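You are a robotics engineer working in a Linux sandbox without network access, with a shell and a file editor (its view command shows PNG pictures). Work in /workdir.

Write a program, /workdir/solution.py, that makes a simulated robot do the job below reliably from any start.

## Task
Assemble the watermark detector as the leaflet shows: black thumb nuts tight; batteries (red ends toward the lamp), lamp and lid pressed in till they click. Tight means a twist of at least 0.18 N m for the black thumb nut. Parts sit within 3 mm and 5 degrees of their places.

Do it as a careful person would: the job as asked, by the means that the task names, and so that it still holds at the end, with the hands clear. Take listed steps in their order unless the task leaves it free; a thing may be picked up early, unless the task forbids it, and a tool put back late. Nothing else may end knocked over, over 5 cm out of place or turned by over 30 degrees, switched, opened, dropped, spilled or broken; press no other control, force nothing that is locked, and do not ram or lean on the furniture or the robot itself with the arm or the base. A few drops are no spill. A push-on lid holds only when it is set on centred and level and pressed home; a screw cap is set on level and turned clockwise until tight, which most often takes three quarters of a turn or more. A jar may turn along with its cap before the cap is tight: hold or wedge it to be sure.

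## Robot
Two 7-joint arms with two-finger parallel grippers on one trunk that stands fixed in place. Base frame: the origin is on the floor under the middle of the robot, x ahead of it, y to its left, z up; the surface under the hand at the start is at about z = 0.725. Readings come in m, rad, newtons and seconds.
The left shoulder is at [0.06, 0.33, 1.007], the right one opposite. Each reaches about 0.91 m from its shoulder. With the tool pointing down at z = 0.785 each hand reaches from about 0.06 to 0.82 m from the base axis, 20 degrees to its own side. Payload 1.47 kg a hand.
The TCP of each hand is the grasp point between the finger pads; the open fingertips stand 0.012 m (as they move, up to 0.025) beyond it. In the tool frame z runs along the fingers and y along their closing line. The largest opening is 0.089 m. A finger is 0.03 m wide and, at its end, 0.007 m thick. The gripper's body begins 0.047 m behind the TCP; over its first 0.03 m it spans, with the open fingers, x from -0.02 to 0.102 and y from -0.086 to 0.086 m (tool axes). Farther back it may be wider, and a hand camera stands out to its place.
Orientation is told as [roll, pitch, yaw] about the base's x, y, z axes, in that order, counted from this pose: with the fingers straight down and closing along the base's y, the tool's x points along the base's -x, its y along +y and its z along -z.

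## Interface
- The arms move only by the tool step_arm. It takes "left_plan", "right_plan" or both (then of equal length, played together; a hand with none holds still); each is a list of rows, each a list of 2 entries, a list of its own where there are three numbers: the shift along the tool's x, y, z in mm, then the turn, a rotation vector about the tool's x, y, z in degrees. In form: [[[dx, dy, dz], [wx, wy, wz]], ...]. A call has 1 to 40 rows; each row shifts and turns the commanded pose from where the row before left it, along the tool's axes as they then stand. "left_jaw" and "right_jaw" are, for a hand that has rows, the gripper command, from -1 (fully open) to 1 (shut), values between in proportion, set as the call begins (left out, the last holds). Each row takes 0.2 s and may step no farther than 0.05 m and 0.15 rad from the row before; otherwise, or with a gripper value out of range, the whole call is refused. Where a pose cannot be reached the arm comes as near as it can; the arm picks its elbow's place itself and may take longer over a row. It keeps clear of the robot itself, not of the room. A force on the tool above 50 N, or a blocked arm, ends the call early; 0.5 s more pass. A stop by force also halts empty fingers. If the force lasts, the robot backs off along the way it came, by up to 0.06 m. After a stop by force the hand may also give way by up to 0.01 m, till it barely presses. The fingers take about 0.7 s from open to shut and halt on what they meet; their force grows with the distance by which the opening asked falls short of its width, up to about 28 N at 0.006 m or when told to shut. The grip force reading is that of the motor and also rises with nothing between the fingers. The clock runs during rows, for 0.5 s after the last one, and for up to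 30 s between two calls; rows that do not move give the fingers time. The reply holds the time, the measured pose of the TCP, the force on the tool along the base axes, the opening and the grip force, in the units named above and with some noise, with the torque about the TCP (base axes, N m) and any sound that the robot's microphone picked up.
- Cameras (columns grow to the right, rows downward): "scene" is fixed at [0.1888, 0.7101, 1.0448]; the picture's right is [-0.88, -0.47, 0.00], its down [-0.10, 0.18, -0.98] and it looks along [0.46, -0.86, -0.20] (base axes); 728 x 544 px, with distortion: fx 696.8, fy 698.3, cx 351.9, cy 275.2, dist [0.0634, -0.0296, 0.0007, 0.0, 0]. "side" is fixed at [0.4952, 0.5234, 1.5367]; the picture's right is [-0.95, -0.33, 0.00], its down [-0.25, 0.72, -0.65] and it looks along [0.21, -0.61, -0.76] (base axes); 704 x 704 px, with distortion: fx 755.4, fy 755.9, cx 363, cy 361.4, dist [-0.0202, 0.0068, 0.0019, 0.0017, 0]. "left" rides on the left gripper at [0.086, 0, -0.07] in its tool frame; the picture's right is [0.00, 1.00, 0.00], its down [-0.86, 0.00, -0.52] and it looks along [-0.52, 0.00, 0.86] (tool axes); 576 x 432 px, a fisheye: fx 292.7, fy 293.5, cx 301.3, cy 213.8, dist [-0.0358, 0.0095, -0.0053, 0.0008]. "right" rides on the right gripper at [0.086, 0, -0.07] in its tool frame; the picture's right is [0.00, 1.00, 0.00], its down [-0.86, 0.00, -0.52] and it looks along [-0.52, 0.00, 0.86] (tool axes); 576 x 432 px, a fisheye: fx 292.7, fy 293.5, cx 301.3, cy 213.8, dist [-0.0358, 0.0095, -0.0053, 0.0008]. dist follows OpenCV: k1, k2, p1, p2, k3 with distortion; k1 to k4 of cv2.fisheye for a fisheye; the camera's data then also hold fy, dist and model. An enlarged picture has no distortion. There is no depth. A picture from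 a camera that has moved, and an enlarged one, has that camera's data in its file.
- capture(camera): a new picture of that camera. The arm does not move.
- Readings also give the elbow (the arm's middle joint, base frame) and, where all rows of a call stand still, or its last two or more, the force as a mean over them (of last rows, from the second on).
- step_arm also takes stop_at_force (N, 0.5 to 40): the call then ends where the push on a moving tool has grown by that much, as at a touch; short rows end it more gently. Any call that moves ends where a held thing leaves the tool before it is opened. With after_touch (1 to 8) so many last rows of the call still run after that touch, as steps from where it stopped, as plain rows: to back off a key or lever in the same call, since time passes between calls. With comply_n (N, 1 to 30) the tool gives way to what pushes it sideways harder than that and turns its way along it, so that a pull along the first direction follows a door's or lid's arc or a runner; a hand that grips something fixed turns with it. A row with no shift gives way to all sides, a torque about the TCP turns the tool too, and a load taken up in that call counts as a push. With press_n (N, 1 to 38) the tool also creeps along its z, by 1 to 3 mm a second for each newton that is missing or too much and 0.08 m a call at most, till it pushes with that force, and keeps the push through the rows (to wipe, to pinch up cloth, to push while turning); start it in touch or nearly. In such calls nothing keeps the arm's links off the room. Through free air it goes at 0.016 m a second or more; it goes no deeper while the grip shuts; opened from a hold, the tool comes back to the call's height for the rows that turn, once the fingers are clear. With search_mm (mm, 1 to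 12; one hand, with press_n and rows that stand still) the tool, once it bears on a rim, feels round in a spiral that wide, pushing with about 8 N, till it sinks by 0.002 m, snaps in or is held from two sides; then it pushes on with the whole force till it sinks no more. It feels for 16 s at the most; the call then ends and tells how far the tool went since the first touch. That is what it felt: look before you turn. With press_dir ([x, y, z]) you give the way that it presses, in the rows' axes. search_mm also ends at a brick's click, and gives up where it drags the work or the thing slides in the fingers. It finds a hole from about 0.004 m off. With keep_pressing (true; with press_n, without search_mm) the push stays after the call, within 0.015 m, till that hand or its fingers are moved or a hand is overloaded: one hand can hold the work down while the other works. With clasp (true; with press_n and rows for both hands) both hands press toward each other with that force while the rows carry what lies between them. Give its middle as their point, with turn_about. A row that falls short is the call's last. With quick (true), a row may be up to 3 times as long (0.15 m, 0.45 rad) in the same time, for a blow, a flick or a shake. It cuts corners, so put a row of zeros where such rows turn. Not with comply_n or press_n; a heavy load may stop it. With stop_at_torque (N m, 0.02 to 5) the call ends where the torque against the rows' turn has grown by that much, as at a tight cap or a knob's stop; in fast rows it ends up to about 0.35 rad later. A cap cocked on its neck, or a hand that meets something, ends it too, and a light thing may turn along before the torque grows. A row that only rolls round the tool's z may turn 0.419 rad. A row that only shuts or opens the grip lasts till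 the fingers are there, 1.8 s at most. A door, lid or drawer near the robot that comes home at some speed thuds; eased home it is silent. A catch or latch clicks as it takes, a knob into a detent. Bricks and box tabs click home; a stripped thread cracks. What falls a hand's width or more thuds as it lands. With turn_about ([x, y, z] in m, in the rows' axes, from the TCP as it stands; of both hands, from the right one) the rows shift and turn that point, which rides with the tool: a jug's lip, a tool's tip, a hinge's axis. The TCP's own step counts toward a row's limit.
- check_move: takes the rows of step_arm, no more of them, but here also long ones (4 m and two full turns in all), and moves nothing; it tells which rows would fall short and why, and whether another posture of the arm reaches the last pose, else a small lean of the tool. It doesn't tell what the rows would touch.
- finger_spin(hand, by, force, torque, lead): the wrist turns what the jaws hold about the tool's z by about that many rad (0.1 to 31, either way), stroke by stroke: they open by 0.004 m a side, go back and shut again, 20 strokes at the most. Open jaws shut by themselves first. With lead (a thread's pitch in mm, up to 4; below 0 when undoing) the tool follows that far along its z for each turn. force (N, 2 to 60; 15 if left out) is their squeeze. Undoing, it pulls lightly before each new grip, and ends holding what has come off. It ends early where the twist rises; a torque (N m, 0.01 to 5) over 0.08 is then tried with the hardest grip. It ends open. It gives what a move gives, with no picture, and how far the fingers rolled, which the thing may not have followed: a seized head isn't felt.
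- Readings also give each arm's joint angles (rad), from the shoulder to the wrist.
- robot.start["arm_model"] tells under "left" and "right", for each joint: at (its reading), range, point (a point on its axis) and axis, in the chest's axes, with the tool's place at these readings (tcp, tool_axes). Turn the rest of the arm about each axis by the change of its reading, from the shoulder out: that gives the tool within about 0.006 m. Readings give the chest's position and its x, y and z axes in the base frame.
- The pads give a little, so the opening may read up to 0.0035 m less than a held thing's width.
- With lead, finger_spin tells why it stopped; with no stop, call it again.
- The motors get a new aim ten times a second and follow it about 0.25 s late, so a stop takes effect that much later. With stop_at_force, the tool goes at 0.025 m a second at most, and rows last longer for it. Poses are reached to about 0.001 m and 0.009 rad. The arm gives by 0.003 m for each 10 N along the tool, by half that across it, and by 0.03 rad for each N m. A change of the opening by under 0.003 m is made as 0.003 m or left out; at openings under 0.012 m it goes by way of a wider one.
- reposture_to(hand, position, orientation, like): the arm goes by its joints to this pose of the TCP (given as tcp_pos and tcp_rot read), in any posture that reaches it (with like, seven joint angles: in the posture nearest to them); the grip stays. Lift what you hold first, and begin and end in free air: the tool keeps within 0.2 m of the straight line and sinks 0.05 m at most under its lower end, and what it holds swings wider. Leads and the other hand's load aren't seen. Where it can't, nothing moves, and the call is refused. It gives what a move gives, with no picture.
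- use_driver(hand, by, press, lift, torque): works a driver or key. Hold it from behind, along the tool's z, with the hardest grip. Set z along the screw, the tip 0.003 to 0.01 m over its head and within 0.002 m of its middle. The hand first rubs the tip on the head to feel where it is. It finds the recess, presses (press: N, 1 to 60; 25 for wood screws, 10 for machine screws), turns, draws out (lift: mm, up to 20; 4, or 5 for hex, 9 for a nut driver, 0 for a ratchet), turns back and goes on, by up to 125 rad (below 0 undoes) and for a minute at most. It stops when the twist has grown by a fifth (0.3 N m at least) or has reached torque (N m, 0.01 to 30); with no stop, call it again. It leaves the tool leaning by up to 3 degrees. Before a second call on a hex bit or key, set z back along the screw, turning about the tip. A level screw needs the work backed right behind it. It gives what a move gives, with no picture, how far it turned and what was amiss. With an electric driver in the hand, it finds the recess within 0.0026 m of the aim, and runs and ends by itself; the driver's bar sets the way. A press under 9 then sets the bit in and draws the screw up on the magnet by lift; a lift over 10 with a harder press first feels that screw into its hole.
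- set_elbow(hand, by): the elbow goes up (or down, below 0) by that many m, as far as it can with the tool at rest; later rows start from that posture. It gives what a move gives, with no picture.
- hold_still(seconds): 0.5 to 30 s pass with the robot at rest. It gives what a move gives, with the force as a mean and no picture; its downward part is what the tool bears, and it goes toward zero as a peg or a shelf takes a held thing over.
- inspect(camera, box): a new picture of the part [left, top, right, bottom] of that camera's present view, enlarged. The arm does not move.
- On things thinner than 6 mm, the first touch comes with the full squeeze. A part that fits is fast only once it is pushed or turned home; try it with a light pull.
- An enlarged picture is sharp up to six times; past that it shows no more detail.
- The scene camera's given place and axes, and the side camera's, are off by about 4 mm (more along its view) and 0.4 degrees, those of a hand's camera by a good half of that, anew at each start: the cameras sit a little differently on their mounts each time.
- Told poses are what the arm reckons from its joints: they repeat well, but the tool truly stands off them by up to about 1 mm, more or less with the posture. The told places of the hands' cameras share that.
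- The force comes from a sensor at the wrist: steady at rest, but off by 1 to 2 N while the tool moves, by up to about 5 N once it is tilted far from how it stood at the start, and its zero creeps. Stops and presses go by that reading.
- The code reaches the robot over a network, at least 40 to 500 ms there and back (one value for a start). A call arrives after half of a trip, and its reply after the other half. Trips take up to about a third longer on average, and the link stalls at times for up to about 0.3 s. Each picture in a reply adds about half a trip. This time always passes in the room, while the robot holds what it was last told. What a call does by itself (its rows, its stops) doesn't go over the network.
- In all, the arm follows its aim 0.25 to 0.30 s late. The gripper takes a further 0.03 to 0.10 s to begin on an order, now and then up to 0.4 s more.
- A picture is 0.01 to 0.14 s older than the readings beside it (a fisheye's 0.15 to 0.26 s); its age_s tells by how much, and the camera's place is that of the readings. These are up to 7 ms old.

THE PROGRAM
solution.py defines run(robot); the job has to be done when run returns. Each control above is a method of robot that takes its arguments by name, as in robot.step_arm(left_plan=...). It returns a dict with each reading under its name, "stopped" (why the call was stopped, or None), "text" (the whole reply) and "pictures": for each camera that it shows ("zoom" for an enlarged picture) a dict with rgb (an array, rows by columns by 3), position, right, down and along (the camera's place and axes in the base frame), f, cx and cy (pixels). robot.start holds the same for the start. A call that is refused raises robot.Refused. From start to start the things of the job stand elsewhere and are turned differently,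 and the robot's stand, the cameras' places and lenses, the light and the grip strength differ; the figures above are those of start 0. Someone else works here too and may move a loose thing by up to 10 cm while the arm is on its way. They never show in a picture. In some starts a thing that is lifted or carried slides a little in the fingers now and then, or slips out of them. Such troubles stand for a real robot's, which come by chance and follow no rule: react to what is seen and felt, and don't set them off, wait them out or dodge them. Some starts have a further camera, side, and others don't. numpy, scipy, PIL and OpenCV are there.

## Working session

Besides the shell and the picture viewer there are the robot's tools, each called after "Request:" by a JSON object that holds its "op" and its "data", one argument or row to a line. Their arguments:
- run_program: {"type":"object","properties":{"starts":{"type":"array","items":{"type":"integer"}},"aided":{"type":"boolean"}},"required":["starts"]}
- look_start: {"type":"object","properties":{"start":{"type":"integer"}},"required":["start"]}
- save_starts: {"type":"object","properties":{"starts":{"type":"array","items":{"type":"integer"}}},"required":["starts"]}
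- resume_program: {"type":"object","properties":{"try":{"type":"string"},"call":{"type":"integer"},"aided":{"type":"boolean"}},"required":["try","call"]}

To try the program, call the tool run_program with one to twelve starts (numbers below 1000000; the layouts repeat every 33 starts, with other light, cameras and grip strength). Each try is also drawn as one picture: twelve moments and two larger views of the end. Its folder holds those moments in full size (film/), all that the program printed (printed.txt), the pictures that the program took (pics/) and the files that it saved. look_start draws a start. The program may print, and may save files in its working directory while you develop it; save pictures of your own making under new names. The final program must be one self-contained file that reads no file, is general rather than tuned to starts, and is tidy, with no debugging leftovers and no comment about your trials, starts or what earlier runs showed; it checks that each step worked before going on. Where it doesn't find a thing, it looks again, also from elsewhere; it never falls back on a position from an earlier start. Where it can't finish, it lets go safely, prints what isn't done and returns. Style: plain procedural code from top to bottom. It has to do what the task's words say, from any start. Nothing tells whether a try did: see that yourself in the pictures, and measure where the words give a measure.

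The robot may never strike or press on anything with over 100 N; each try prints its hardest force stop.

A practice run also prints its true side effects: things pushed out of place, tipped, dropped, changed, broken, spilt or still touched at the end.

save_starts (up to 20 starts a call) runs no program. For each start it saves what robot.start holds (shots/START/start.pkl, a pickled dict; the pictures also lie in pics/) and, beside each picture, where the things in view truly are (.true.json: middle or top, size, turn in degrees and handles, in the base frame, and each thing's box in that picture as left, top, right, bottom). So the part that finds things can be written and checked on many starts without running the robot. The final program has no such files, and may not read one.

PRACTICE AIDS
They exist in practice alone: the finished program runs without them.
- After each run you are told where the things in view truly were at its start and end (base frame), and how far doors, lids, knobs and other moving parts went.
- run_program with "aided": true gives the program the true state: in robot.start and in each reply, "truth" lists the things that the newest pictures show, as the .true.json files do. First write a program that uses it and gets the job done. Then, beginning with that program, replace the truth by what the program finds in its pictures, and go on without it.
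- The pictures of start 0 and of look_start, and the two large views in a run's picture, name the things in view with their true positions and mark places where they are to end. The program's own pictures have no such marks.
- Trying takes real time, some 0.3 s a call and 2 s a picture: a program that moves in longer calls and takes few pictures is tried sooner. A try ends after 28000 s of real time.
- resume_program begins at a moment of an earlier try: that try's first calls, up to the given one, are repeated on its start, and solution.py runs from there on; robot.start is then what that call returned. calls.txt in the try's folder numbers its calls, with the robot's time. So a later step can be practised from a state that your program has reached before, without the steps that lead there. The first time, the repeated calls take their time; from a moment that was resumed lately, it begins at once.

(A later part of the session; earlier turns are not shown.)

```bash
cd /workdir && cat src/a_head.py src/b_models.py src/c_vision.py
```

```text
"""Assembles the watermark detector in the order of its leaflet.

Everything is found with the two hand cameras, by fitting the outlines of simple solid models to the pictures.
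Poses are 4 x 4 matrices in the robot's base frame, in metres; the models are written in millimetres.
"""
from collections import namedtuple
from itertools import product
from types import SimpleNamespace

import cv2
import numpy as np
from numpy.linalg import inv, norm
from scipy.ndimage import (binary_erosion, binary_opening, distance_transform_edt, gaussian_filter1d, grey_closing,
                           label, maximum_filter, minimum_filter1d)
from scipy.optimize import least_squares
from scipy.spatial.transform import Rotation

MM = 1e-3
DEG = np.pi / 180
TABLE = 0.725
UP = np.array([0.0, 0.0, 1.0])
HANDS = ("left", "right")


class Trouble(Exception):
    """A step did not work out; the text says why."""


# ---------------------------------------------------------------- poses

def unit(v):
    return v / np.maximum(norm(v, axis=-1, keepdims=True), 1e-12)


def pose(position=(0, 0, 0), yaw=0.0, pitch=0.0, roll=0.0):
    T = np.eye(4)
    T[:3, :3] = Rotation.from_euler("xyz", [roll, pitch, yaw]).as_matrix()
    T[:3, 3] = position
    return T


def shifted(T, by):
    T = T.copy()
    T[:3, 3] += by
    return T


def twist(x):
    T = np.eye(4)
    T[:3, :3] = Rotation.from_rotvec(x[3:]).as_matrix()
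    T[:3, 3] = x[:3]
    return T


def untwist(T):
    return np.r_[T[:3, 3], Rotation.from_matrix(T[:3, :3]).as_rotvec()]


def apply(T, points):
    return np.asarray(points) @ T[:3, :3].T + T[:3, 3]


def wrap(angle):
    return (angle + np.pi) % (2 * np.pi) - np.pi


def heading(T):
    return np.arctan2(T[1, 0], T[0, 0])


def at_height(T, z):
    return shifted(T, UP * (z - T[2, 3]))


def dot(a, b):
    return (a * b).sum(-1, keepdims=True)


# ---------------------------------------------------------------- models

Solid = namedtuple("Solid", "centre half colour bevel axis")

# Colours as offsets from the table's green: log red/green, log blue/green, log brightness, and their leeway.
COLOURS = {
    "table": (0.0, 0.0, -0.1, 0.06, 0.6), "white": (0.21, 0.03, 0.45, 0.07, 0.4),
    "black": (0.15, 0.15, -0.9, 0.12, 0.45), "red": (1.0, 0.1, -0.7, 0.4, 0.6),
    "steel": (0.14, 0.13, 0.0, 0.15, 1.0), "grey": (0.14, 0.12, 0.2, 0.06, 0.45),
    "teal": (-0.2, 0.17, 0.15, 0.3, 0.5), "paper": (0.14, 0.1, 0.55, 0.15, 0.4),
    "clear": (0.025, 0.09, 0.12, 0.04, 0.3), "blue": (0.0, 0.43, -0.35, 0.12, 0.45),
    "navy": (-0.05, 0.5, -0.6, 0.16, 0.5), "nut": (0.15, 0.13, -0.6, 0.07, 0.4),
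    "green": (-0.3, -0.3, -0.15, 0.17, 0.5), "orange": (0.72, -0.5, -0.1, 0.2, 0.5),
    "slate": (0.08, 0.19, -0.1, 0.06, 0.45), "wood": (0.5, -0.23, -0.25, 0.15, 0.5),
    "shadow": (0.15, 0.15, -1.5, 0.3, 0.9), "open": (0.0, 0.0, 0.0, 9.0, 9.0),
    "finger": (0.15, 0.15, -1.3, 0.15, 0.6), "amber": (0.76, -0.6, -0.2, 0.36, 0.7),
}
COLOUR_INDEX = {name: i for i, name in enumerate(COLOURS)}
COLOUR_TABLE = np.array(list(COLOURS.values()), np.float32)


def box(u, v, w, colour, bevel=0.5):
    span = np.array([sorted(u), sorted(v), sorted(w)], float) * MM
    return Solid(span.mean(1), (span[:, 1] - span[:, 0]) / 2, COLOUR_INDEX[colour], bevel * MM, None)


def rod(centre, axis, radius, length, colour, bevel=0.5):
    half = np.full(3, radius * MM)
    half[axis] = length * MM / 2
    return Solid(np.array(centre, float) * MM, half, COLOUR_INDEX[colour], bevel * MM, axis)


def skeleton(solids, spacing=2.0 * MM):
    """Points along the solids' edges: place, direction, the two faces' normals, rounding, side, owner."""
    rows, E = [], np.eye(3)
    for i, s in enumerate(solids):
        inner = s.half - s.bevel
        for a in range(3) if s.axis is None else [s.axis]:
            b, c = (a + 1) % 3, (a + 2) % 3
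            n = int(max(2 * inner[a] / spacing, min(2.2 * inner[a] / MM, 3)))
            along = ((np.arange(n) + 0.5) / max(n, 1) * 2 - 1) * inner[a]
            if s.axis is None:
                for sb, sc, t in product((-1, 1), (-1, 1), along):
                    place = s.centre + E[a] * t + E[b] * sb * inner[b] + E[c] * sc * inner[c]
                    rows.append(np.r_[place, E[a], E[b] * sb, E[c] * sc, s.bevel, 0, i])
                continue
            for side, t in product((-1, 1), along):
                rows.append(np.r_[s.centre + E[a] * t, E[a], E[b], E[c], s.half[b], side, i])
            count = max(14, int(2 * np.pi * inner[b] / spacing))
            for side, t in product((-1, 1), np.arange(count) * 2 * np.pi / count):
                out = E[b] * np.cos(t) + E[c] * np.sin(t)
                place = s.centre + E[a] * side * inner[a] + out * inner[b]
                rows.append(np.r_[place, np.cross(E[a], out), out, E[a] * side, s.bevel, 0, i])
    return np.array(rows)


def model(name, size, cues, solids, creases=False, period=180, marks=()):
    """cues: the colours that give it away from afar; period: the turn about z, in degrees, that leaves it the same;
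    marks: printed spots that tell its way round."""
    return SimpleNamespace(name=name, half=np.array(size) * MM / 2, cues=cues, solids=solids, edges=skeleton(solids),
                           creases=creases, period=period * DEG, marks=marks)


PLATE = 22.0
TRAY, SOCKET, SLOT, POCKET = -61.5, -1.5, 23.5, 62.5
POST, POST_TOP = 37.0, 66.0


def base_solids():
    """The base in its own frame: x runs from the battery tray to the posts, z starts at its foot."""
    def wall(middle, u, v, height):
        return box((middle + u[0], middle + u[1]), v, (PLATE, PLATE + height), "black")

    solids = [box((-102.5, 102.5), (-52, 52), (2.7, PLATE), "white", 2.2), wall(TRAY, (-26, 26), (-2, 2), 7),
              box((-47.5, -31.5), (-45, -35), (PLATE, PLATE + 3), "red", 0.7)]
    for s in (-1, 1):
        solids += [wall(TRAY, (25.5 * s, 28.5 * s), (-20, 20), 9), wall(TRAY, (-26, 26), (17 * s, 20 * s), 7),
                   wall(SOCKET, (11.4 * s, 14.4 * s), (-18.4, 18.4), 6),
                   wall(SOCKET, (-12, 12), (15.4 * s, 18.4 * s), 6),
                   wall(SLOT, (-5.4, 5.4), (24.4 * s, 27.4 * s), 16),
                   wall(POCKET, (-23.4, 23.4), (24.4 * s, 27.4 * s), 16),
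                   rod((POCKET, POST * s, (PLATE + POST_TOP) / 2), 2, 3, POST_TOP - PLATE, "steel", 1)]
        for t in (-1, 1):
            solids += [wall(SLOT, (2.4 * t, 5.4 * t), (20 * s, 25 * s), 16),
                       wall(POCKET, (20.4 * t, 23.4 * t), (18 * s, 25 * s), 16)]
    return solids


BASE = model("detector base", (205, 104, 44), ["white"], base_solids(), period=360)
STAMP = model("stamp plate", (40, 48, 8), ["grey", "paper"], [
    box((-20, 20), (-24, 24), (-4, 4), "grey"), box((-13, 13), (-15.5, 15.5), (4, 4.05), "paper", 0),
    box((-11.2, 11.2), (-13.4, 13.4), (4.05, 4.1), "teal", 0)], creases=True)
BLOCK = model("clear acrylic block", (40, 48, 20), ["clear"], [
    box((-20, 20), (-24, 24), (-10, 10), "clear", 0.4)], creases=True)
FRAME = model("blue clamp frame", (48, 94, 6), ["blue"], [
    box((-24, 24), (-47, 47), (-3, 3), "blue", 0.3), rod((0, 0, 3), 2, 18, 0.05, "open", 0),
    rod((0, -POST, 3), 2, 3.75, 0.05, "open", 0), rod((0, POST, 3), 2, 3.75, 0.05, "open", 0)])
NUT = model("black thumb nut", (26, 26, 13), ["nut"], [
    rod((0, 0, 2), 2, 13.3, 9, "nut", 0.3), rod((0, 0, 6.5), 2, 3.3, 0.05, "shadow", 0),
    rod((0, 0, -4.5), 2, 7.5, 4, "nut", 0.3), rod((0, 0, -6.5), 2, 3.3, 0.05, "shadow", 0)], period=0)
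FILTER = model("green filter slide", (4, 48, 42), ["green", "wood"], [
    box((-2, 2), (-24, 24), (7.1, 21), "green"), box((-2, 2), (-24, 24), (-21, -14.8), "green"),
    box((-2, 2), (-24, -18), (-16, 8), "green"), box((-2, 2), (18, 24), (-16, 8), "green"),
    box((-0.3, 0.3), (-19, 19), (-16, 8), "open", 0)], creases=True)
LAMP = model("orange lamp plug", (22, 30, 32), ["orange"], [
    box((-11, 11), (-15, 15), (-16, 16), "amber", 1.5), rod((12.6, 0, 3.3), 0, 7.7, 3.3, "white", 1.5)], period=360,
    marks=[((-4, s * 4.5, 16), "black") for s in (-1, 1)] + [((4, s * 4.5, 16), "orange") for s in (-1, 1)])
BATTERY = model("battery", (50, 14, 14), ["navy", "red"], [
    rod((-7, 0, 0), 0, 7, 36, "navy"), rod((17.4, 0, 0), 0, 7, 12.8, "red"),
    rod((24.4, 0, 0), 0, 2.5, 1.2, "steel", 0.3)], period=360)
LID = model("grey battery lid", (64, 47, 19), ["slate"], [
    box((-32, 32), (-23.5, 23.5), (-9, 9.6), "slate", 0.4), box((-29, 29), (-20.5, 20.5), (-9.05, -9), "open", 0)],
    creases=True)
STANDS = {
    FRAME.name: [box((-34, 34), (23 * s, 31 * s), (-15, -3), "wood") for s in (-1, 1)] + [
        box((-5, 5), (-23, 23), (-15, -3), "wood")],
    FILTER.name: [box((2.5 * s, 20 * s), (-30, 30), (-31, -11), "wood") for s in (-1, 1)],
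    BATTERY.name: [box((-18, 18), (-26, 26), (-11, -4), "wood")],
}


def lying(height, pitch=0, roll=0):
    return pose((0, 0, TABLE + height * MM), 0, pitch * DEG, roll * DEG)


# The ways in which each thing may lie, the usual one first.
RESTINGS = {
    BASE.name: [lying(0)], STAMP.name: [lying(4)], BLOCK.name: [lying(10)], FRAME.name: [lying(15), lying(3)],
    NUT.name: [lying(6.5)], FILTER.name: [lying(31), lying(21)], LAMP.name: [lying(16)],
    BATTERY.name: [lying(11), lying(7)], LID.name: [lying(9.5)],
}


def half_height(thing, T):
    return np.abs(T[2, :3]) @ thing.half


def on_table(thing, T):
    return at_height(T, TABLE + half_height(thing, T))


def sides(thing):
    """The thing on the table with each of its sides up, but for the lamp standing on its lens."""
    turns = [pose(roll=k * np.pi / 2) for k in range(4)] + [pose(pitch=-np.pi / 2), pose(pitch=np.pi / 2)]
    return [on_table(thing, turn) for turn in turns[:5 if thing is LAMP else 6]]


def symmetries(thing):
    """The turns that leave the thing as it was."""
    if thing is NUT:
        return [pose(yaw=a) for a in np.arange(0, 360, 30) * DEG]
    if thing is BATTERY:
        return [pose(roll=a) for a in np.arange(0, 360, 15) * DEG]
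    return [pose(yaw=yaw, roll=roll) for yaw in ([0] if thing is LAMP else [0, np.pi])
            for roll in ([0, np.pi] if thing in (BLOCK, FRAME) else [0])]


def distinct(thing, poses):
    """Those of the poses that have, as far as can be told, a different side of the thing up."""
    turns, kept = np.array(symmetries(thing))[:, :3, :3], []
    for T in poses:
        if all((turns @ T[2, :3] @ other[2, :3]).max() < np.cos(16 * DEG) for other in kept):
            kept.append(T)
    return kept


def reach_of_tips(gap):
    """How far the fingertips stand beyond the TCP at this opening."""
    return np.sqrt(0.055 ** 2 - (gap / 2 - 0.009) ** 2) - 0.030


def gripper(gap):
    """The hand's solids in the tool frame."""
    tip, pad = reach_of_tips(gap) / MM, gap / 2 / MM
    solids = [box((-27, 27), (-52, 52), (-150, -47), "finger"), box((-56, -27), (-20, 20), (-120, -80), "finger")]
    for s in (-1, 1):
        solids += [box((-15.5, 15.5), (pad * s, (pad + 7) * s), (tip - 38, tip), "finger"),
                   box((-9, 9), ((pad + 7) * s, (pad + 13.5) * s), (tip - 38, tip - 7), "finger"),
                   box((-15, 15), ((pad + 3) * s, (pad + 19) * s), (tip - 68, tip - 38), "finger"),
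                   box((-7, 7), ((pad + 19) * s, (pad + 48) * s), (tip - 90, tip - 52), "finger")]
    return solids


# ---------------------------------------------------------------- seeing

def camera_of(picture):
    T = pose(picture["position"])
    T[:3, :3] = Rotation.from_matrix(np.stack([picture[k] for k in ("right", "down", "along")], 1)).as_matrix()
    return T


def make_view(picture, tool, gap, mount, usual_tint=None):
    """A picture with its corrected camera pose, its colours counted from the table's, and the fingers in it."""
    told = camera_of(picture)
    rgb = picture["rgb"].astype(np.float32)
    level = np.log(cv2.GaussianBlur(rgb, (0, 0), 0.9) + 8)
    tint = np.stack([level[..., 0] - level[..., 1], level[..., 2] - level[..., 1], level[..., 1]], -1)
    few = tint[::4, ::4].reshape(-1, 3)
    table = np.array([-0.15, -0.14, 4.8], np.float32) if usual_tint is None else usual_tint.copy()
    for leeway in (0.16, 0.08, 0.05) if usual_tint is None else (0.06,):
        green = few[(norm(few[:, :2] - table[:2], axis=1) < leeway) & (few[:, 2] > 3.6)]
        if len(green) > 0.08 * len(few):
            table = np.median(green, 0)
    return SimpleNamespace(lens=picture, told=told, camera=told @ mount, rgb=rgb, tint=tint - table, table=table,
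                           tool=tool, hand=(gripper(gap), tool))


def pixels(view, points):
    lens = view.lens
    p = apply(inv(view.camera), points)
    x, y, z = p[..., 0], p[..., 1], p[..., 2]
    if lens.get("model") == "fisheye":
        r = np.maximum(np.hypot(x, y), 1e-9)
        t, k = np.minimum(np.arctan2(r, z), 1.5), lens["dist"]
        scale = np.where(t < 1.0, t * (1 + k[0] * t ** 2 + k[1] * t ** 4 + k[2] * t ** 6 + k[3] * t ** 8), 9) / r
    else:
        scale = 1 / np.maximum(z, 1e-3)
    return np.stack([lens["f"] * x * scale + lens["cx"], lens.get("fy", lens["f"]) * y * scale + lens["cy"]], -1)


def in_picture(view, uv, margin=4):
    height, width = view.rgb.shape[:2]
    return (uv.min(-1) > margin) & (uv[..., 0] < width - margin) & (uv[..., 1] < height - margin)


def sample(image, uv):
    flat = uv.astype(np.float32).reshape(len(uv), -1, 2)
    values = cv2.remap(image, flat[..., 0], flat[..., 1], cv2.INTER_LINEAR, borderMode=cv2.BORDER_REPLICATE)
    return values.reshape(uv.shape[:-1] + image.shape[2:])


def likeness(tint, colour):
    c = COLOUR_TABLE[colour]
    hue = ((tint[..., 0] - c[..., 0]) ** 2 + (tint[..., 1] - c[..., 1]) ** 2) / c[..., 3] ** 2
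    return np.exp(-0.5 * (hue + ((tint[..., 2] - c[..., 2]) / c[..., 4]) ** 2))


def cast(bodies, eye, targets):
    """What the rays from eye to the targets meet first: distance, running number of the solid, and colour."""
    rays = unit(targets - eye)
    depth, owner = np.full(len(rays), np.inf), np.full(len(rays), -1)
    colours = []
    for solids, T in bodies:
        start, d = apply(inv(T), eye), rays @ T[:3, :3]
        d[np.abs(d) < 1e-9] = 1e-9
        for s in solids:
            o = start - s.centre
            t1, t2 = (-s.half - o) / d, (s.half - o) / d
            near, far = np.minimum(t1, t2).max(1), np.maximum(t1, t2).min(1)
            if s.axis is not None:
                k = [(s.axis + 1) % 3, (s.axis + 2) % 3]
                a, b = (d[:, k] ** 2).sum(1), d[:, k] @ o[k]
                square = b * b - a * (o[k] @ o[k] - s.half[k[0]] ** 2)
                root = np.sqrt(np.maximum(square, 0))
                near = np.maximum(near, (-b - root) / a)
                far = np.where(square > 0, np.minimum(far, (-b + root) / a), -1)
            hit = (near < far) & (near > 0) & (near < depth)
            depth[hit], owner[hit] = near[hit], len(colours)
            colours.append(s.colour)
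    return depth, owner, np.array(colours + [COLOUR_INDEX["table"]])[owner]


def outline(thing, T, view, others, most=10000):
    """The thing's edge points that this view should show, with the colours on either side of them."""
    K = thing.edges[::1 + len(thing.edges) // most]
    eye = view.camera[:3, 3]
    place, bevel, side, own = apply(T, K[:, :3]), K[:, 12:13], K[:, 13], K[:, 14]
    along, first, second = (K[:, i:i + 3] @ T[:3, :3].T for i in (3, 6, 9))
    to_eye = unit(eye - place)
    a, b = (first * to_eye).sum(1), (second * to_eye).sum(1)
    out = unit(np.cross(along, to_eye))
    out *= np.where(side != 0, side, np.sign((out * (first + second)).sum(1)))[:, None]
    rim = (a * b < 0) | (side != 0)
    crease = (a > 0.2) & (b > 0.2) & thing.creases & (own == 0)
    place = place + bevel * np.where(rim[:, None], out, (first + second) / np.sqrt(2))
    step = 0.4 * MM + 0.42 * bevel * (side == 0)[:, None]
    keep = (rim | crease) & (np.abs((along * to_eye).sum(1)) < 0.93) & in_picture(view, pixels(view, place), 8)
    place, along, out, own, step, crease = (x[keep] for x in (place, along, out, own, step, crease))
    n = len(place)
    depth, owner, colour = cast([(thing.solids, T)] + others, eye, np.r_[place - 0.3 * MM * out, place + step * out])
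    open_side = depth[n:] > norm(place - eye, axis=1) - 6 * MM
    keep = (owner[:n] == own) & open_side & ((colour[:n] != colour[n:]) | crease)
    keep &= colour[n:] != COLOUR_INDEX["finger"]
    return SimpleNamespace(place=place[keep], along=along[keep], out=out[keep], inner=colour[:n][keep],
                           outer=colour[n:][keep], count=int(keep.sum()))


def find_edges(view, seen, reach):
    """Looks across each expected edge for the real one: pixel, direction in px^-1 m, offset, whether it was found."""
    uv = pixels(view, seen.place)
    along = pixels(view, seen.place + seen.along * MM) - uv
    across = unit(along)[:, ::-1] * [-1, 1]
    scale = ((pixels(view, seen.place + seen.out * MM) - uv) * across).sum(1) / MM
    across, scale = across * np.sign(scale)[:, None], np.maximum(np.abs(scale), 100)
    pixel = 1 / np.median(scale)
    blur, reach = max(0.16 * MM, 0.8 * pixel), max(reach, 2 * pixel)
    step = blur / 1.6
    count = int(reach / step) + 5
    offsets = np.arange(-count, count + 1) * step
    spread = np.linspace(-1, 1, 5) * max(1, 1.5 * pixel / MM)
    grid = (uv[:, None, None] + (across * scale[:, None])[:, None, None] * offsets[None, :, None, None]
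            + along[:, None, None] * spread[None, None, :, None])
    profile = sample(view.rgb, grid).mean(2)
    slope = gaussian_filter1d(profile, 1.6, axis=1, order=1) * 5 / (profile.mean(1, keepdims=True) + 12)
    change = np.stack([2 * (slope[..., 0] - slope[..., 1]), 2 * (slope[..., 2] - slope[..., 1]), slope.mean(-1)], -1)
    inner, outer = COLOUR_TABLE[seen.inner], COLOUR_TABLE[seen.outer]
    expected = (outer[:, :3] - inner[:, :3]) * [2, 2, 1]
    sure = (norm(expected, axis=1) > 0.6) & (np.maximum(inner[:, 4], outer[:, 4]) < 1)
    strength = norm(change, axis=2)
    strength[sure[:, None] & ((change * expected[:, None]).sum(2) < 0)] = 0
    merit = np.sqrt(strength) * np.exp(-0.5 * (offsets / reach) ** 2)
    merit[(strength < np.roll(strength, 1, 1)) | (strength < np.roll(strength, -1, 1))] = 0
    merit[:, :4] = merit[:, -4:] = 0
    rows, k = np.arange(len(uv)), np.clip(merit.argmax(1), 1, 2 * count - 1)
    before, peak, after = strength[rows, k - 1], strength[rows, k], strength[rows, k + 1]
    offset = offsets[k] + step * np.clip(0.5 * (before - after) / np.minimum(before - 2 * peak + after, -1e-6), -1, 1)
    found = (merit[rows, k] > 0) & (peak > np.clip(0.15 * norm(expected, axis=1), 0.06, 0.2))
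    return uv + across * (scale * offset)[:, None], across / scale[:, None], offset, found, pixel


def fit(thing, guess, views, others, leeway, reaches=(3, 1.6, 0.9, 0.6), axes=np.eye(3)):
    """Draws the model onto the pictures' edges. leeway is how far it may go from the guess, along and about
    the axes, in mm and degrees. Gives the pose and the share of its edges that the pictures bear out."""
    stiffness = np.diag(1 / (np.array(leeway) * np.repeat([MM, DEG], 3)) ** 2)
    frame = np.eye(4)
    frame[:3, :3], frame[:3, 3] = axes, guess[:3, 3]
    local = inv(frame) @ guess
    x, share = np.zeros(6), 0.0
    for reach in reaches:
        T, columns = frame @ twist(x) @ local, []
        for view in views:
            seen = outline(thing, T, view, others + [view.hand])
            if seen.count < 10:
                return guess, 0.0
            target, across, _, found, pixel = find_edges(view, seen, reach * MM)
            points = apply(inv(T), seen.place)
            columns.append([found, np.full(seen.count, pixel)] + [
                ((pixels(view, apply(frame @ twist(x + dx) @ local, points)) - target) * across).sum(1)
                for dx in np.r_[np.zeros((1, 6)), np.eye(6) * 1e-4]])
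        found, pixel, miss, *moved = np.concatenate(columns, 1)
        slope, dx = (np.array(moved) - miss).T / 1e-4, np.zeros(6)
        for width in (1, 0.5, 0.3, 0.2, 0.2):
            scatter = np.maximum(width * reach * MM, 0.4 * pixel)
            weight = found / (1 + ((miss + slope @ dx) / scatter) ** 2) ** 2 / np.maximum(0.3 * MM, 0.7 * pixel) ** 2
            dx = -np.linalg.solve(slope.T @ (slope * weight[:, None]) + stiffness,
                                  slope.T @ (weight * miss) + stiffness @ x)
        x = x + dx
        share = np.mean(found * (np.abs(miss + slope @ dx) < np.maximum(0.35 * MM, 0.8 * pixel)))
    return frame @ twist(x) @ local, share


def colour_match(thing, T, view, others):
    """How well the picture's colours agree with the thing standing there, from 0 to 1."""
    eye, radius = view.camera[:3, 3], norm(thing.half)
    grid = np.stack(np.meshgrid(*[np.linspace(-radius, radius, 44)] * 2), -1).reshape(-1, 2)
    points = T[:3, 3] + grid @ view.camera[:3, :2].T
    _, owner, colour = cast([(thing.solids, T)] + others + [view.hand], eye, points)
    uv = pixels(view, points)
    mine = (owner >= 0) & (owner < len(thing.solids)) & in_picture(view, uv) & (colour != COLOUR_INDEX["open"])
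    if mine.sum() < 8:
        return 0.0
    match = np.minimum(3 * likeness(sample(view.tint, uv[mine]), colour[mine]), 1)
    if thing is BLOCK:
        match[cast(others, eye, points[mine])[1] >= 0] = 1
    score = np.mean(match) * np.mean([match[colour[mine] == c].mean() for c in set(colour[mine])]) ** 0.5
    if thing.marks:
        spots = pixels(view, apply(T, np.array([place for place, _ in thing.marks]) * MM))
        hue = sample(view.tint, spots)[:, :2]
        wanted = COLOUR_TABLE[[COLOUR_INDEX[colour] for _, colour in thing.marks], :2]
        score *= 0.8 + 0.2 * np.tanh(4 * ((hue - hue.mean(0)) * (wanted - wanted.mean(0))).mean())
    return score


def plane(z, low, high, step):
    x, y = np.meshgrid(np.arange(low[0], high[0], step), np.arange(low[1], high[1], step), indexing="ij")
    return np.stack([x, y, np.full_like(x, z)], -1)


def top_view(view, points):
    """The picture laid onto a level plane of points: colours, and where it shows that plane at all."""
    uv, coarse = pixels(view, points), points[::3, ::3]
    hidden = cast([view.hand], view.camera[:3, 3], coarse.reshape(-1, 3))[1].reshape(coarse.shape[:2]) >= 0
    hidden = np.kron(maximum_filter(hidden, 3), np.ones((3, 3), bool))[:uv.shape[0], :uv.shape[1]]
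    return sample(view.tint, uv), in_picture(view, uv) & ~hidden


def resemblance(thing, view, points, known):
    """How much each point of the plane looks like the thing, and how much like the table or a known body."""
    tint, shown = top_view(view, points)
    table = likeness(tint, COLOUR_INDEX["table"]) * shown
    tint = tint - cv2.blur(tint * table[..., None], (51, 51)) / (cv2.blur(table, (51, 51))[..., None] + 0.02)
    like = np.max([likeness(tint, COLOUR_INDEX[colour]) for colour in thing.cues], 0) * shown
    _, owner, colour = (x.reshape(shown.shape) for x in cast(known, view.camera[:3, 3], points.reshape(-1, 3)))
    usual = likeness(tint, colour) * (owner >= 0) * shown
    return np.maximum(like - usual, 0), np.maximum(table, usual)


def blobs(thing, view, low, high, known):
    """The likeliest places for the thing: patches of its size and colour with nothing strange round them."""
    step = 2.5 * MM
    maps = resemblance(thing, view, plane(TABLE + 15 * MM, low, high, step), known)
    size = int(1.7 * np.sqrt(np.sort(thing.half)[1:].prod()) / step) | 1
    span = int(2 * thing.half.max() / step) | 1
    inner, outer = (span + 4, span + 4), (span + 20, span + 20)
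    ring = [(cv2.boxFilter(x, -1, outer, normalize=False) - cv2.boxFilter(x, -1, inner, normalize=False))
            / (np.prod(outer) - np.prod(inner)) for x in maps]
    score = (cv2.blur(maps[0], (size, size)) - ring[0]) * (0.15 + ring[1]) ** 2
    peaks = np.argwhere((score == maximum_filter(score, size + 2)) & (score > max(0.02, 0.2 * score.max())))
    return np.array(low) + peaks[np.argsort(-score[tuple(peaks.T)])] * step


def meeting_point(thing, views, xy, known):
    """Where the thing's colours, as seen from several sides, meet in space."""
    step, best = 2 * MM, (-1, None)
    for z in TABLE + np.arange(4, 75, 4) * MM:
        points = plane(z, xy - 0.05, xy + 0.05, step)
        common = np.min([resemblance(thing, view, points, known)[0] for view in views], 0)
        heap = cv2.GaussianBlur(common, (0, 0), 0.5 * norm(thing.half) / step, borderType=cv2.BORDER_CONSTANT)
        best = max(best, (heap.max(), points.reshape(-1, 3)[heap.argmax()]), key=lambda f: f[0])
    return best[1]


def scan(thing, resting, xy, view, radius):
    """Tries the resting pose at all headings and places round xy; gives the best few with their scores."""
    size = norm(thing.half)
    step = max(MM, size / 55)
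    z = resting[2, 3] + 0.5 * half_height(thing, resting)
    slack, margin = int(radius / step), int(1.5 * size / step) + 4
    low = np.array(xy) - (slack + margin) * step
    tint, shown = top_view(view, plane(z, low, low + (2 * (slack + margin) + 0.5) * step, step))
    smooth = cv2.GaussianBlur(tint * np.float32([2, 2, 0.8]), (0, 0), 0.9)
    gx, gy = np.gradient(smooth, axis=0), np.gradient(smooth, axis=1)
    edges = np.array([norm(gx * np.cos(a) + gy * np.sin(a), axis=2) for a in np.arange(8) * np.pi / 8])
    edges = np.maximum(edges - 0.7 * np.roll(edges, 4, 0), 0)
    faint = 0.01 + 0.05 * norm(COLOUR_TABLE[thing.solids[0].colour, :3] * [2, 2, 0.8])
    edges = (edges / (edges + faint) * shown).astype(np.float32)
    likes = {s.colour: np.float32(0.5) * likeness(tint, s.colour) * shown for s in thing.solids}
    eye, width = view.camera[:3, 3], 2 * slack + 1
    period = max(thing.period, DEG) if abs(resting[2, 2]) > 0.99 else 2 * np.pi
    tries = []
    for yaw in np.arange(0, period - 1e-6, min(2.5 * step / size, 7.5 * DEG)):
        T = pose((xy[0], xy[1], 0), yaw) @ resting
        seen = outline(thing, T, view, [], most=700)
        if seen.count < 8:
            continue
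        edge, beside, inside = ((eye + (p - eye) * ((z - eye[2]) / (p[:, 2:] - eye[2])))[:, :2] for p in (
            seen.place, seen.place + seen.along * MM, seen.place - seen.out * 1.5 * MM))
        ways = np.round(np.arctan2(*(beside - edge).T[::-1]) / (np.pi / 8) + 4).astype(int) % 8
        edge, inside = (np.clip(np.round((p - low) / step).astype(int) - slack, 0, 2 * margin) for p in (edge, inside))
        score = np.zeros((width, width), np.float32)
        for way, (i, j), (k, m), colour in zip(ways, edge, inside, seen.inner):
            score += edges[way, i:i + width, j:j + width]
            score += likes[colour][k:k + width, m:m + width]
        best = np.unravel_index(score.argmax(), score.shape)
        tries.append((score.max() / seen.count, yaw, shifted(T, np.r_[(np.array(best) - slack) * step, 0])))
    chosen = []
    for score, yaw, T in sorted(tries, key=lambda t: -t[0]):
        apart = all(abs((yaw - other + period / 2) % period - period / 2) > 0.5 for _, other, _ in chosen)
        if apart and len(chosen) < 2 and score > 0.85 * max(t[0] for t in tries):
            chosen.append((score, yaw, T))
    return [(T, score) for score, _, T in chosen]


def judge(thing, guess, views, leeway, others, axes=np.eye(3)):
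    """Fits the thing; gives its pose and a score from 0 to 1 for its edges and colours."""
    T, share = fit(thing, guess, views, others, leeway, axes=axes)
    scores = []
    for view in views:
        whole = outline(thing, T, view, others + [view.hand]).count / (1 + outline(
            thing, T, SimpleNamespace(**{**vars(view), "camera": facing(view.camera, T[:3, 3])}), others).count)
        scores.append(share * colour_match(thing, T, view, others) * min(1.0, 0.3 + whole))
    return T, np.mean(scores)


def best_of(fits):
    return max(fits, key=lambda f: f[1], default=(None, 0.0))


def facing(camera, point):
    """The camera turned on the spot so as to look at the point."""
    T = camera.copy()
    T[:3, :3] = Rotation.align_vectors([point - camera[:3, 3]], [camera[:3, 2]])[0].as_matrix() @ camera[:3, :3]
    return T
```

```bash
cd /workdir && cat src/d_motion.py src/f_find.py
```

```text
# ---------------------------------------------------------------- moving

world = SimpleNamespace()
FINGERS_DOWN = np.diag([-1.0, 1.0, -1.0, 1.0])
SHOULDER = {"left": np.array([0.06, 0.33, 1.007]), "right": np.array([0.06, -0.33, 1.007])}
UPPER_ARM, FOREARM, WRIST_OFFSET, WRIST_TO_TCP = 0.2977, 0.3512, 0.076, 0.247
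WIDE_OPEN = 0.089
TRAVEL = TABLE + 0.15
STILL = [[0.0, 0.0, 0.0], [0.0, 0.0, 0.0]]
MAP_LOW, MAP_HIGH, MAP_STEP = np.array([0.25, -0.8]), np.array([1.1, 0.65]), 5 * MM
LEAFLET_TOP, LEAFLET_LEAN = TABLE + 0.28, 0.36
# Outer points of the hand with its fingers shut; the first three of each side go along as they open.
HULL = np.array([(x, y * s, z) for s in (-1, 1) for x, y, z in (
    (-15, 11, 22), (15, 11, 22), (0, 46, -50), (0, 0, 25), (-27, 52, -47), (27, 52, -47), (112, 22, -62),
    (112, 22, -104), (70, 22, -62), (-56, 20, -80), (-48, 52, -140), (48, 52, -140))]) * MM
SPREAD = np.array([(0, s * (k < 3) / 2, 0) for s in (-1, 1) for k in range(12)])


def tool(hand):
    roll, pitch, yaw = world.reading[hand + "_tcp_rot"]
    return pose(world.reading[hand + "_tcp_pos"], yaw, pitch, roll) @ FINGERS_DOWN


def opening(hand):
    return world.reading[hand + "_finger_gap"]


def last_joint(hand):
    """The wrist's roll, counted the way that tightens a nut."""
    return world.reading[hand + "_joint angles"][6] * (1 if hand == "right" else -1)


def wrist(hand, position, z):
    """With the elbow up: the arm's stretch as a share of its length, the tool's x where the last joint is in the
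    middle of its range, and how well that is defined. In line with the forearm, the wrist stays the right way up."""
    flange = position - WRIST_TO_TCP * z - SHOULDER[hand]
    forearm = unit(flange)
    for _ in range(3):
        ahead = forearm - dot(forearm, z) * z + 8 * np.maximum(dot(forearm, z) - 0.88, 0) * (UP - dot(UP, z) * z)
        line = flange - WRIST_OFFSET * unit(ahead)
        length = norm(line, axis=-1, keepdims=True)
        bend = 0.22 + np.arccos(np.clip((length ** 2 + FOREARM ** 2 - UPPER_ARM ** 2) / (2 * length * FOREARM), -1, 1))
        forearm = unit(line) * np.cos(bend) - unit(UP - dot(UP, unit(line)) * unit(line)) * np.sin(bend)
    return length[..., 0] / (UPPER_ARM + FOREARM), unit(ahead), norm(ahead, axis=-1)


def roll_of(hand, T):
    ahead = wrist(hand, T[..., :3, 3], T[..., :3, 2])[1]
    return np.arctan2(-dot(ahead, T[..., :3, 1]), dot(ahead, T[..., :3, 0]))[..., 0]


def rolled(hand, position, z, roll):
    """The tool pose at this place, pointing along z, with the last joint rolled so far."""
    ahead = wrist(hand, np.array(position), z)[1]
    x = ahead * np.cos(roll) + np.cross(z, ahead) * np.sin(roll)
    T = np.eye(4)
    T[:3] = np.stack([x, np.cross(z, x), z, position], 1)
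    return T


def leaflet_room(tools, gaps=WIDE_OPEN):
    """How far the hand stays in front of the leaflets at these tool poses and openings."""
    points = (HULL + np.multiply.outer(gaps, SPREAD)) @ tools[..., :3, :3].swapaxes(-1, -2) + tools[..., None, :3, 3]
    column = np.clip(((points[..., 1] - MAP_LOW[1]) / MAP_STEP).astype(int), 0, len(world.leaflets) - 1)
    room = world.leaflets[column] + LEAFLET_LEAN * (points[..., 2] - TABLE) - points[..., 0]
    return np.maximum(room, points[..., 2] - LEAFLET_TOP).min(-1)


def crowding(room, least):
    return np.where(room > least, np.exp(-np.maximum(room - least, 0) / (1.5 * least)), np.inf)


def strain(hand, T):
    """What it costs the arm to hold these tool poses: 0 at ease, infinite out of reach."""
    stretch, ahead, defined = wrist(hand, T[..., :3, 3], T[..., :3, 2])
    roll = np.arccos(np.clip(dot(ahead, T[..., :3, 0])[..., 0], -1, 1))
    out = T[..., :3, 3] - WRIST_TO_TCP * T[..., :3, 2] - SHOULDER[hand]
    across = np.arctan2(-out[..., 1] * np.sign(SHOULDER[hand][1]), out[..., 0])
    cost = np.maximum(stretch - 0.93, 0) * 25 + np.maximum(roll - 2.4, 0) * 3 + np.maximum(across - 0.6, 0) * 3
    return np.where((stretch < 0.985) & (roll < 2.85) & (defined > 0.3) & (across < 0.9), cost, np.inf)


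def straight(start, end, step, turn=0.1):
    """Poses at even steps from start to end."""
    by = untwist(inv(start) @ end)
    count = int(max(norm(by[:3]) / step, norm(by[3:]) / turn)) + 1
    return [start @ twist(by * (i + 1) / count) for i in range(count)]


def swing(hand, start, end, step):
    """Poses from start to end that turn the way round which the last joint allows."""
    first, last = last_joint(hand) + wrap(roll_of(hand, start) - last_joint(hand)), roll_of(hand, end)
    tilt = norm(end[:3, 2] - start[:3, 2])
    count = int(max(norm(end[:3, 3] - start[:3, 3]) / step, abs(last - first) / 0.12, tilt / 0.08)) + 1
    path = []
    for share in np.arange(1, count + 1) / count:
        between = start + (end - start) * share
        T = rolled(hand, between[:3, 3], unit(between[:3, 2]), first + (last - first) * share)
        path += straight(path[-1] if path else start, T, 0.048, 0.145)
    return path


def play(hand, path, gap=None, settle=0, **options):
    """Runs the hand along the poses; gap is the opening asked of the fingers. Tells whether it was stopped."""
    poses = [world.aim[hand]] + list(path)
    steps = [untwist(inv(a) @ b) for a, b in zip(poses, poses[1:])]
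    rows = [[(s[:3] / MM).tolist(), (s[3:] / DEG).tolist()] for s in steps] + [STILL] * settle
    if gap is not None:
        options[hand + "_jaw"] = float(np.clip(1 - 2 * gap / WIDE_OPEN, -1, 1))
    for first in range(0, len(rows), 40):
        try:
            world.reading = world.robot.step_arm(**{hand + "_plan": rows[first:first + 40]}, **options)
        except world.robot.Refused as refusal:
            raise Trouble(f"a move was refused ({refusal})")
        world.heard += [line for line in world.reading["text"].splitlines() if line.startswith("heard")]
        if world.reading["stopped"]:
            world.aim[hand] = tool(hand)
            return True
    world.aim[hand] = poses[-1]
    return False


def move(hand, target, step=0.03, **options):
    return play(hand, straight(world.aim[hand], target, step), **options)


def glide(hand, path, gap=None):
    """Runs through free air, where nothing should stop the hand, and comes to rest."""
    if play(hand, path, gap, settle=2):
        raise Trouble(f"the {hand} hand was stopped on its way ({world.reading['stopped']})")
    if norm(world.aim[hand][:3, 3] - tool(hand)[:3, 3]) > 2 * MM:
        world.aim[hand] = tool(hand)


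def rise(hand, height, gap=None):
    glide(hand, straight(world.aim[hand], shifted(world.aim[hand], UP * height), 0.012), gap)


def route(hand, target):
    """Up, across and down to the target; drawn back toward the robot where a leaflet is in the way."""
    start, step = world.aim[hand], 0.025 if world.held else 0.04
    near = untwist(inv(start) @ target)
    if norm(near[:2]) < 0.015 and norm(near[3:]) < 0.2:
        return straight(start, target, step / 2)
    first, last = (at_height(T, max(T[2, 3], TRAVEL)) for T in (start, target))
    for back in (0, 0.06, 0.12, 0.2):
        a, b = (shifted(T, (-np.clip(T[0, 3] - 0.5, 0, back), 0, 0)) for T in (first, last))
        across = swing(hand, a, b, step)
        if leaflet_room(np.array(across)).min() > 15 * MM:
            break
    if back:
        across = straight(first, a, step) + across + straight(b, last, step)
    return straight(start, first, step) + across + straight(last, target, step / 2)


def wound_up(hand):
    """The shoulder's first and third joints may turn against each other till one is at its end."""
    return np.abs(world.reading[hand + "_joint angles"])[[0, 2]].max() > 2.6


def unwind(hand):
    place = SHOULDER[hand] * [1, 0.85, 1] + [0.46, 0, 0]
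    glide(hand, route(hand, rolled(hand, place, -UP, np.clip(last_joint(hand), -2, 2))))
    try:
        world.reading = world.robot.set_elbow(hand=hand, by=0.2)
        like = np.array(world.reading[hand + "_joint angles"]) * [0, 0, 0, 1, 0, 1, 1]
        world.reading = world.robot.reposture_to(hand=hand, position=world.reading[hand + "_tcp_pos"],
                                                 orientation=world.reading[hand + "_tcp_rot"], like=like.tolist())
    except world.robot.Refused as refusal:
        print(f"The {hand} arm stays as it is: {refusal}")
    world.aim[hand] = tool(hand)


def travel(hand, target, gap=None):
    for last in (False, False, True):
        glide(hand, route(hand, target), gap)
        off = untwist(inv(tool(hand)) @ target)
        if wound_up(hand) and not last:
            unwind(hand)
        elif norm(off[:3]) < 4 * MM and norm(off[3:]) < 3 * DEG:
            return
        world.aim[hand] = tool(hand)
    raise Trouble(f"the {hand} hand did not get where it was sent")


def park(hand):
    place = np.array([0.36, 0.44 * np.sign(SHOULDER[hand][1]), TABLE + 0.27])
    if norm(world.aim[hand][:3, 3] - place) > 0.02:
        glide(hand, route(hand, rolled(hand, place, -UP, np.clip(last_joint(hand), -2, 2))))


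def use(hand):
    park("right" if hand == "left" else "left")
    world.active = hand


def home_in(hand, target, within=0.3 * MM, tries=6):
    """The joints stick and slip by about a millimetre: nudges the aim till the measured pose is on target."""
    for _ in range(tries):
        now = tool(hand)
        shift = target[:3, 3] - now[:3, 3]
        turn = Rotation.from_matrix(target[:3, :3] @ now[:3, :3].T).as_rotvec()
        if norm(shift[:2]) < within and abs(shift[2]) < 0.7 * MM and norm(turn) < 0.4 * DEG:
            return
        aim = shifted(world.aim[hand], shift * (1.0 if norm(shift) > 1.5 * MM else 0.7))
        aim[:3, :3] = Rotation.from_rotvec(0.8 * turn).as_matrix() @ aim[:3, :3]
        if move(hand, aim, 0.005, settle=1, stop_at_force=12):
            return


def lower(hand, by, force=5, step=0.002):
    """Goes straight down till it meets something; tells whether it did."""
    return move(hand, shifted(world.aim[hand], -UP * by), step, stop_at_force=force, settle=1)


def look(hand, point=None, radius=None):
    """A view from the hand's camera: all of it, or enlarged round the point."""
    if point is None:
        picture = world.robot.capture(camera=hand)["pictures"][hand]
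    else:
        camera = tool(hand) @ world.camera_in_tool[hand] @ world.mount[hand]
        lens = world.lens[hand]
        height, width = lens["rgb"].shape[:2]
        middle = pixels(SimpleNamespace(lens=lens, camera=camera), point)
        half = int(np.clip(lens["f"] * np.arctan2(radius, norm(point - camera[:3, 3])), 48, 170))
        u, v = (int(np.clip(m, half, size - half)) for m, size in zip(middle, (width, height)))
        picture = world.robot.inspect(camera=hand, box=[u - half, v - half, u + half, v + half])["pictures"]["zoom"]
    return make_view(picture, tool(hand), opening(hand), world.mount[hand], world.tint[hand])


def viewpoint(hand, point, distance, roll, tilt):
    """The tool pose, tilted away from the shoulder, from which the camera looks straight at the point."""
    z = unit((point - SHOULDER[hand]) * [1, 1, 0]) * np.sin(tilt) - UP * np.cos(tilt)
    T = rolled(hand, point - 0.1 * z, z, roll)
    return shifted(T, point - apply(T @ world.camera_in_tool[hand], UP * distance))


def viewpoints(hand, point, distance):
    """The poses from which the hand can look at the point, in the order of their roll."""
    for tilt in np.array([0, 12, 24]) * DEG:
        poses = np.array([viewpoint(hand, point, distance, roll, tilt) for roll in np.arange(-2.6, 2.61, 0.2)])
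        poses = poses[(strain(hand, poses) < 1.2) & (leaflet_room(poses) > 0.02) & (poses[:, 2, 3] > TABLE + 0.11)]
        if len(poses) > 14:
            break
    return poses


# ---------------------------------------------------------------- finding

OVERVIEW = [("left", 0.46, 0.2), ("left", 0.66, 0.16), ("right", 0.66, -0.22), ("right", 0.46, -0.26)]
CLOSER_LOOKS = [("right", 0.45, -0.42), ("right", 0.7, -0.42), ("right", 0.7, -0.18), ("right", 0.45, -0.12),
                ("left", 0.45, 0.08), ("left", 0.7, 0.06), ("left", 0.72, 0.3), ("left", 0.45, 0.3)]
SURE, FAINT = 0.45, 0.3


def begin(robot):
    world.robot, world.reading, world.heard = robot, robot.start, []
    world.aim = {hand: tool(hand) for hand in HANDS}
    world.lens = {hand: robot.start["pictures"][hand] for hand in HANDS}
    world.camera_in_tool = {hand: inv(tool(hand)) @ camera_of(world.lens[hand]) for hand in HANDS}
    world.mount = {hand: np.eye(4) for hand in HANDS}
    world.base, world.held, world.active, world.placed, world.calibrated = None, None, HANDS[0], 0, []
    world.seatings, world.stands, world.loose, world.tint, world.last_seen = {}, [], [], {}, None
    world.fastened, world.handled, world.dismissed = set(), set(), []
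    world.bare, world.paper, world.covered = np.zeros((3, *np.round((MAP_HIGH - MAP_LOW) / MAP_STEP).astype(int)), bool)
    for hand in HANDS:
        view = make_view(world.lens[hand], tool(hand), opening(hand), np.eye(4))
        world.tint[hand] = view.table
        note_table(view)


def note_table(view):
    """Adds the view to the map of the bare table; the leaflets stand where that ends at white paper."""
    tint, shown = top_view(view, plane(TABLE, MAP_LOW, MAP_HIGH - MAP_STEP / 2, MAP_STEP))
    world.bare |= binary_opening(shown & (likeness(tint, COLOUR_INDEX["table"]) > 0.3))
    world.paper |= shown & (likeness(tint, COLOUR_INDEX["white"]) > 0.3)
    patches = label(binary_opening(world.bare | binary_erosion(world.covered, iterations=2), iterations=2))[0]
    table = patches == np.bincount(patches.ravel(), patches.ravel() > 0).argmax()
    ends = grey_closing(np.where(table.any(0), len(table) - table[::-1].argmax(0), 0), 7)
    papery = np.array([world.paper[end:end + 14, j].sum() > 2 and end > 0 for j, end in enumerate(ends)])
    papery = binary_opening(grey_closing(papery, 15), np.ones(15))
    world.leaflets = minimum_filter1d(np.where(papery, MAP_LOW[0] + (ends - 1) * MAP_STEP, 9.0), 7)


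def missing():
    """The things still needed whose place is not known."""
    things = [BASE] * (world.base is None) + [step.thing for step in STEPS[world.placed:]]
    for part in world.loose:
        things.pop(next(k for k, thing in enumerate(things) if thing is part.thing))
    return things


def is_among(thing, things):
    return any(thing is other for other in things)


def companions(thing, T):
    """What goes with the thing at T and hides some of it."""
    if thing is BASE:
        return [(solids, T @ seat) for solids, seat in built(world.placed)[1:]]
    return [(STANDS[thing.name], T)] if thing is FILTER and T[2, 2] > 0.99 and T[2, 3] < TABLE + 36 * MM else []


def laid(T, resting):
    """The resting pose at the place and heading of T."""
    return pose((T[0, 3], T[1, 3], 0), heading(T @ inv(resting))) @ resting


def recognise(thing, xy, view, restings):
    """The best fit of the thing, resting in one of these ways, near xy: its pose and score."""
    doubt, leeway = 0.015 * norm(view.camera[:3, 3] - np.r_[xy, TABLE]), (10, 10, 1.5, 0.3, 0.3, 10)
    best, found = -np.inf, (None, 0.0)
    for resting in restings:
        for guess, _ in scan(thing, resting, xy, view, 12 * MM + 0.3 * thing.half.max()):
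            others = companions(thing, guess)
            T, score = judge(thing, guess, [view], leeway, others)
            if 0.2 < score < 0.6:
                nearby = [shifted(guess, np.array([x, y, 0]) * MM) for x, y in product((-2, 2), repeat=2)]
                T, score = best_of([(T, score)] + [judge(thing, other, [view], leeway, others) for other in nearby])
            merit = score - 0.05 * ((T[2, 3] - resting[2, 3]) / doubt) ** 2 - 0.1 * (resting is not restings[0])
            if merit > best:
                best, found = merit, (laid(T, resting), score)
    return found


def fathom(thing, views, xy, known):
    """The best fit of a thing near xy that may lie any way up, on the table or on something else."""
    middle, fits = meeting_point(thing, views, xy, known), []
    for resting in RESTINGS[thing.name] + distinct(thing, sides(thing))[1:]:
        for guess, _ in scan(thing, resting, (xy + middle[:2]) / 2, views[0], 20 * MM):
            T, score = judge(thing, guess, views, (10, 10, 0.5, 0.3, 0.3, 10), known)
            fits.append((laid(T, resting), score, 1.15))
    ups = sorted(product(range(-2, 3), repeat=3), key=lambda up: (abs(up[1]), -np.abs(up).max() / (norm(up) + 0.1)))
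    attitudes = [twist(np.r_[0, 0, middle[2], Rotation.align_vectors([UP], [up])[0].as_rotvec()])
                 for up in ups if np.abs(up).max() == 2]
    guesses = [guess for T in distinct(thing, attitudes) for guess in scan(thing, T, middle[:2], views[0], 12 * MM)]
    for guess, _ in sorted(guesses, key=lambda guess: -guess[1])[:20]:
        T, _ = fit(thing, guess, views, [], (8, 8, 8, 15, 15, 15), (6, 4, 3))
        fits.append(judge(thing, T, views, (5, 5, 5, 10, 10, 10), known) + (1,))
    merits = [score * bonus * sum(outline(thing, T, view, known).count for view in views) ** 0.3
              for T, score, bonus in fits]
    return fits[np.argmax(merits)][:2] if fits else (None, 0.0)


def examine(hand, thing, xy, known):
    """Looks from two sides at a thing that has been out of control; gives its pose and score."""
    point = np.r_[xy, TABLE + 25 * MM]
    targets, views = viewpoints(hand, point, 0.21), []
    if not len(targets):
        return None, 0.0
    rolls = roll_of(hand, targets)
    first = np.abs(rolls - last_joint(hand)).argmin()
    for target in targets[[first, np.abs(np.abs(rolls - rolls[first]) - 2).argmin()]]:
        travel(hand, target, WIDE_OPEN)
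        views.append(look(hand, point, norm(thing.half) + 35 * MM))
    return fathom(thing, views, xy, known)


def remember(thing, T):
    bodies = [(thing.solids, T)]
    if thing is BASE:
        world.base = T
    else:
        world.loose.append(SimpleNamespace(thing=thing, pose=T, misses=0))
    if thing.name in STANDS and np.allclose(T[2], RESTINGS[thing.name][0][2]):
        bodies.append((STANDS[thing.name], T))
        world.stands.append(bodies[-1])
    world.covered |= maximum_filter(footprint(bodies), 11 if thing is BASE else 7)


def look_for(hand, x, y, height, tilt=31 * DEG):
    """Looks down on this part of the table for whatever is missing; each likely patch gets a closer look."""
    use(hand)
    target = viewpoint(hand, np.array([x, y, TABLE]), height, 0.0, tilt)
    while (strain(hand, target) > 1 or leaflet_room(target) < 0.02) and target[0, 3] > 0.35:
        target = shifted(target, (-0.02, 0, 0))
    travel(hand, target, None if world.held and world.held.hand == hand else WIDE_OPEN)
    view = look(hand)
    low, high = np.maximum(np.array([x, y]) - height, MAP_LOW), np.minimum(np.array([x, y]) + height, MAP_HIGH)
    things = {thing.name: thing for thing in missing()}
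    for thing in [things[name] for name in things if name not in world.handled]:
        for xy in blobs(thing, view, low, high, [])[:4]:
            taken = [part.pose[:2, 3] for part in world.loose]
            taken += [] if world.base is None else [T[:2, 3] for _, T in assembly(world.placed)[1:]]
            if not is_among(thing, missing()) or any(norm(xy - other) < 15 * MM for other in taken):
                continue
            close = look(hand, np.r_[xy, TABLE + 15 * MM], norm(thing.half) + 25 * MM)
            T, score = recognise(thing, xy, close, RESTINGS[thing.name])
            if score > SURE and all(norm(T[:2, 3] - other) > 13 * MM for other in taken):
                remember(thing, T)
    note_table(view)
    for thing in [things[name] for name in things if name in world.handled and world.base is not None]:
        known = surroundings() + assembly(world.placed)
        for xy in blobs(thing, view, low, high, known)[:2]:
            if is_among(thing, missing()) and sum(norm(xy - other) < 30 * MM for other in world.dismissed) < 2:
                T, score = examine(hand, thing, xy, known)
                if score > SURE:
                    remember(thing, T)
                world.dismissed.append(xy)


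def find(things):
    """Looks where something was last seen, then all over the table, until these things are found."""
    places = [place + (0.38,) for place in OVERVIEW] + [place + (0.28, 10 * DEG) for place in CLOSER_LOOKS]
    if world.last_seen is not None:
        x, y = world.last_seen[:2]
        places.sort(key=lambda place: (place[3] < 0.3, np.hypot(place[1] - x, place[2] - y)))
        hand = "left" if y > 0 else "right"
        places = [(hand, x + 0.02, y, 0.28), (hand, x, y, 0.28, 0.0)] + places
    world.dismissed = []
    for place in places:
        if any(is_among(thing, missing()) for thing in things):
            look_for(*place)
    lacking = [thing.name for thing in things if is_among(thing, missing())]
    if lacking:
        world.handled |= set(lacking) - {BASE.name}
        raise Trouble("found no " + " and no ".join(lacking))


def fit_base(view, others):
    """Brings the base's pose up to date from a view of it."""
    guess = pose((world.base[0, 3], world.base[1, 3], TABLE), heading(world.base))
    T, share = fit(BASE, guess, [view], others, (3, 3, 0.4, 0.03, 0.03, 2))
    if share < 0.6:
        wider = fit(BASE, guess, [view], others, (10, 10, 0.4, 0.03, 0.03, 6), (9, 6, 3, 1.6, 0.9, 0.6))
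        T, share = best_of([(T, share), wider])
    if share < 0.35:
        world.last_seen, world.base = world.base[:3, 3], None
        raise Trouble("the base is not where it was")
    world.base = T


def calibrate(hand):
    """Finds how the camera truly sits on the hand, from views of the base from several sides."""
    middle = apply(world.base, UP * PLATE * MM)
    targets = viewpoints(hand, middle, 0.24)
    if len(targets) < 8 or hand in world.calibrated:
        return
    use(hand)
    sights = []
    for target in targets[np.linspace(0, len(targets) - 1, 4).astype(int)][::1 if last_joint(hand) < 0 else -1]:
        travel(hand, target, WIDE_OPEN)
        view = look(hand, middle, 0.11)
        guesses = [world.base] + [T for T, _ in scan(BASE, RESTINGS[BASE.name][0], middle[:2], view, 25 * MM)]
        T, share = best_of(fit(BASE, guess, [view], companions(BASE, guess), (10, 10, 10, 3, 3, 3),
                               (6, 3, 1.6, 0.9, 0.6, 0.6)) for guess in guesses)
        if share > 0.5:
            sights.append((view.told, inv(view.camera) @ T))
    if len(sights) < 4:
        world.last_seen, world.base = middle, None
        raise Trouble("the base is not where it was")

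    def misses(x):
        base, scale = pose((x[6], x[7], TABLE), x[8]), np.repeat([0.4 * MM, 0.003], 3)
        rows = [untwist(inv(base) @ told @ twist(x[:6]) @ seen) / scale for told, seen in sights]
        return np.concatenate(rows + [x[:6] / np.repeat([4 * MM, 0.005], 3)])

    x = least_squares(misses, np.r_[np.zeros(6), world.base[:2, 3], heading(world.base)], loss="soft_l1", x_scale=MM).x
    world.mount[hand], world.base = twist(x[:6]), pose((x[6], x[7], TABLE), x[8])
    world.calibrated.append(hand)
```

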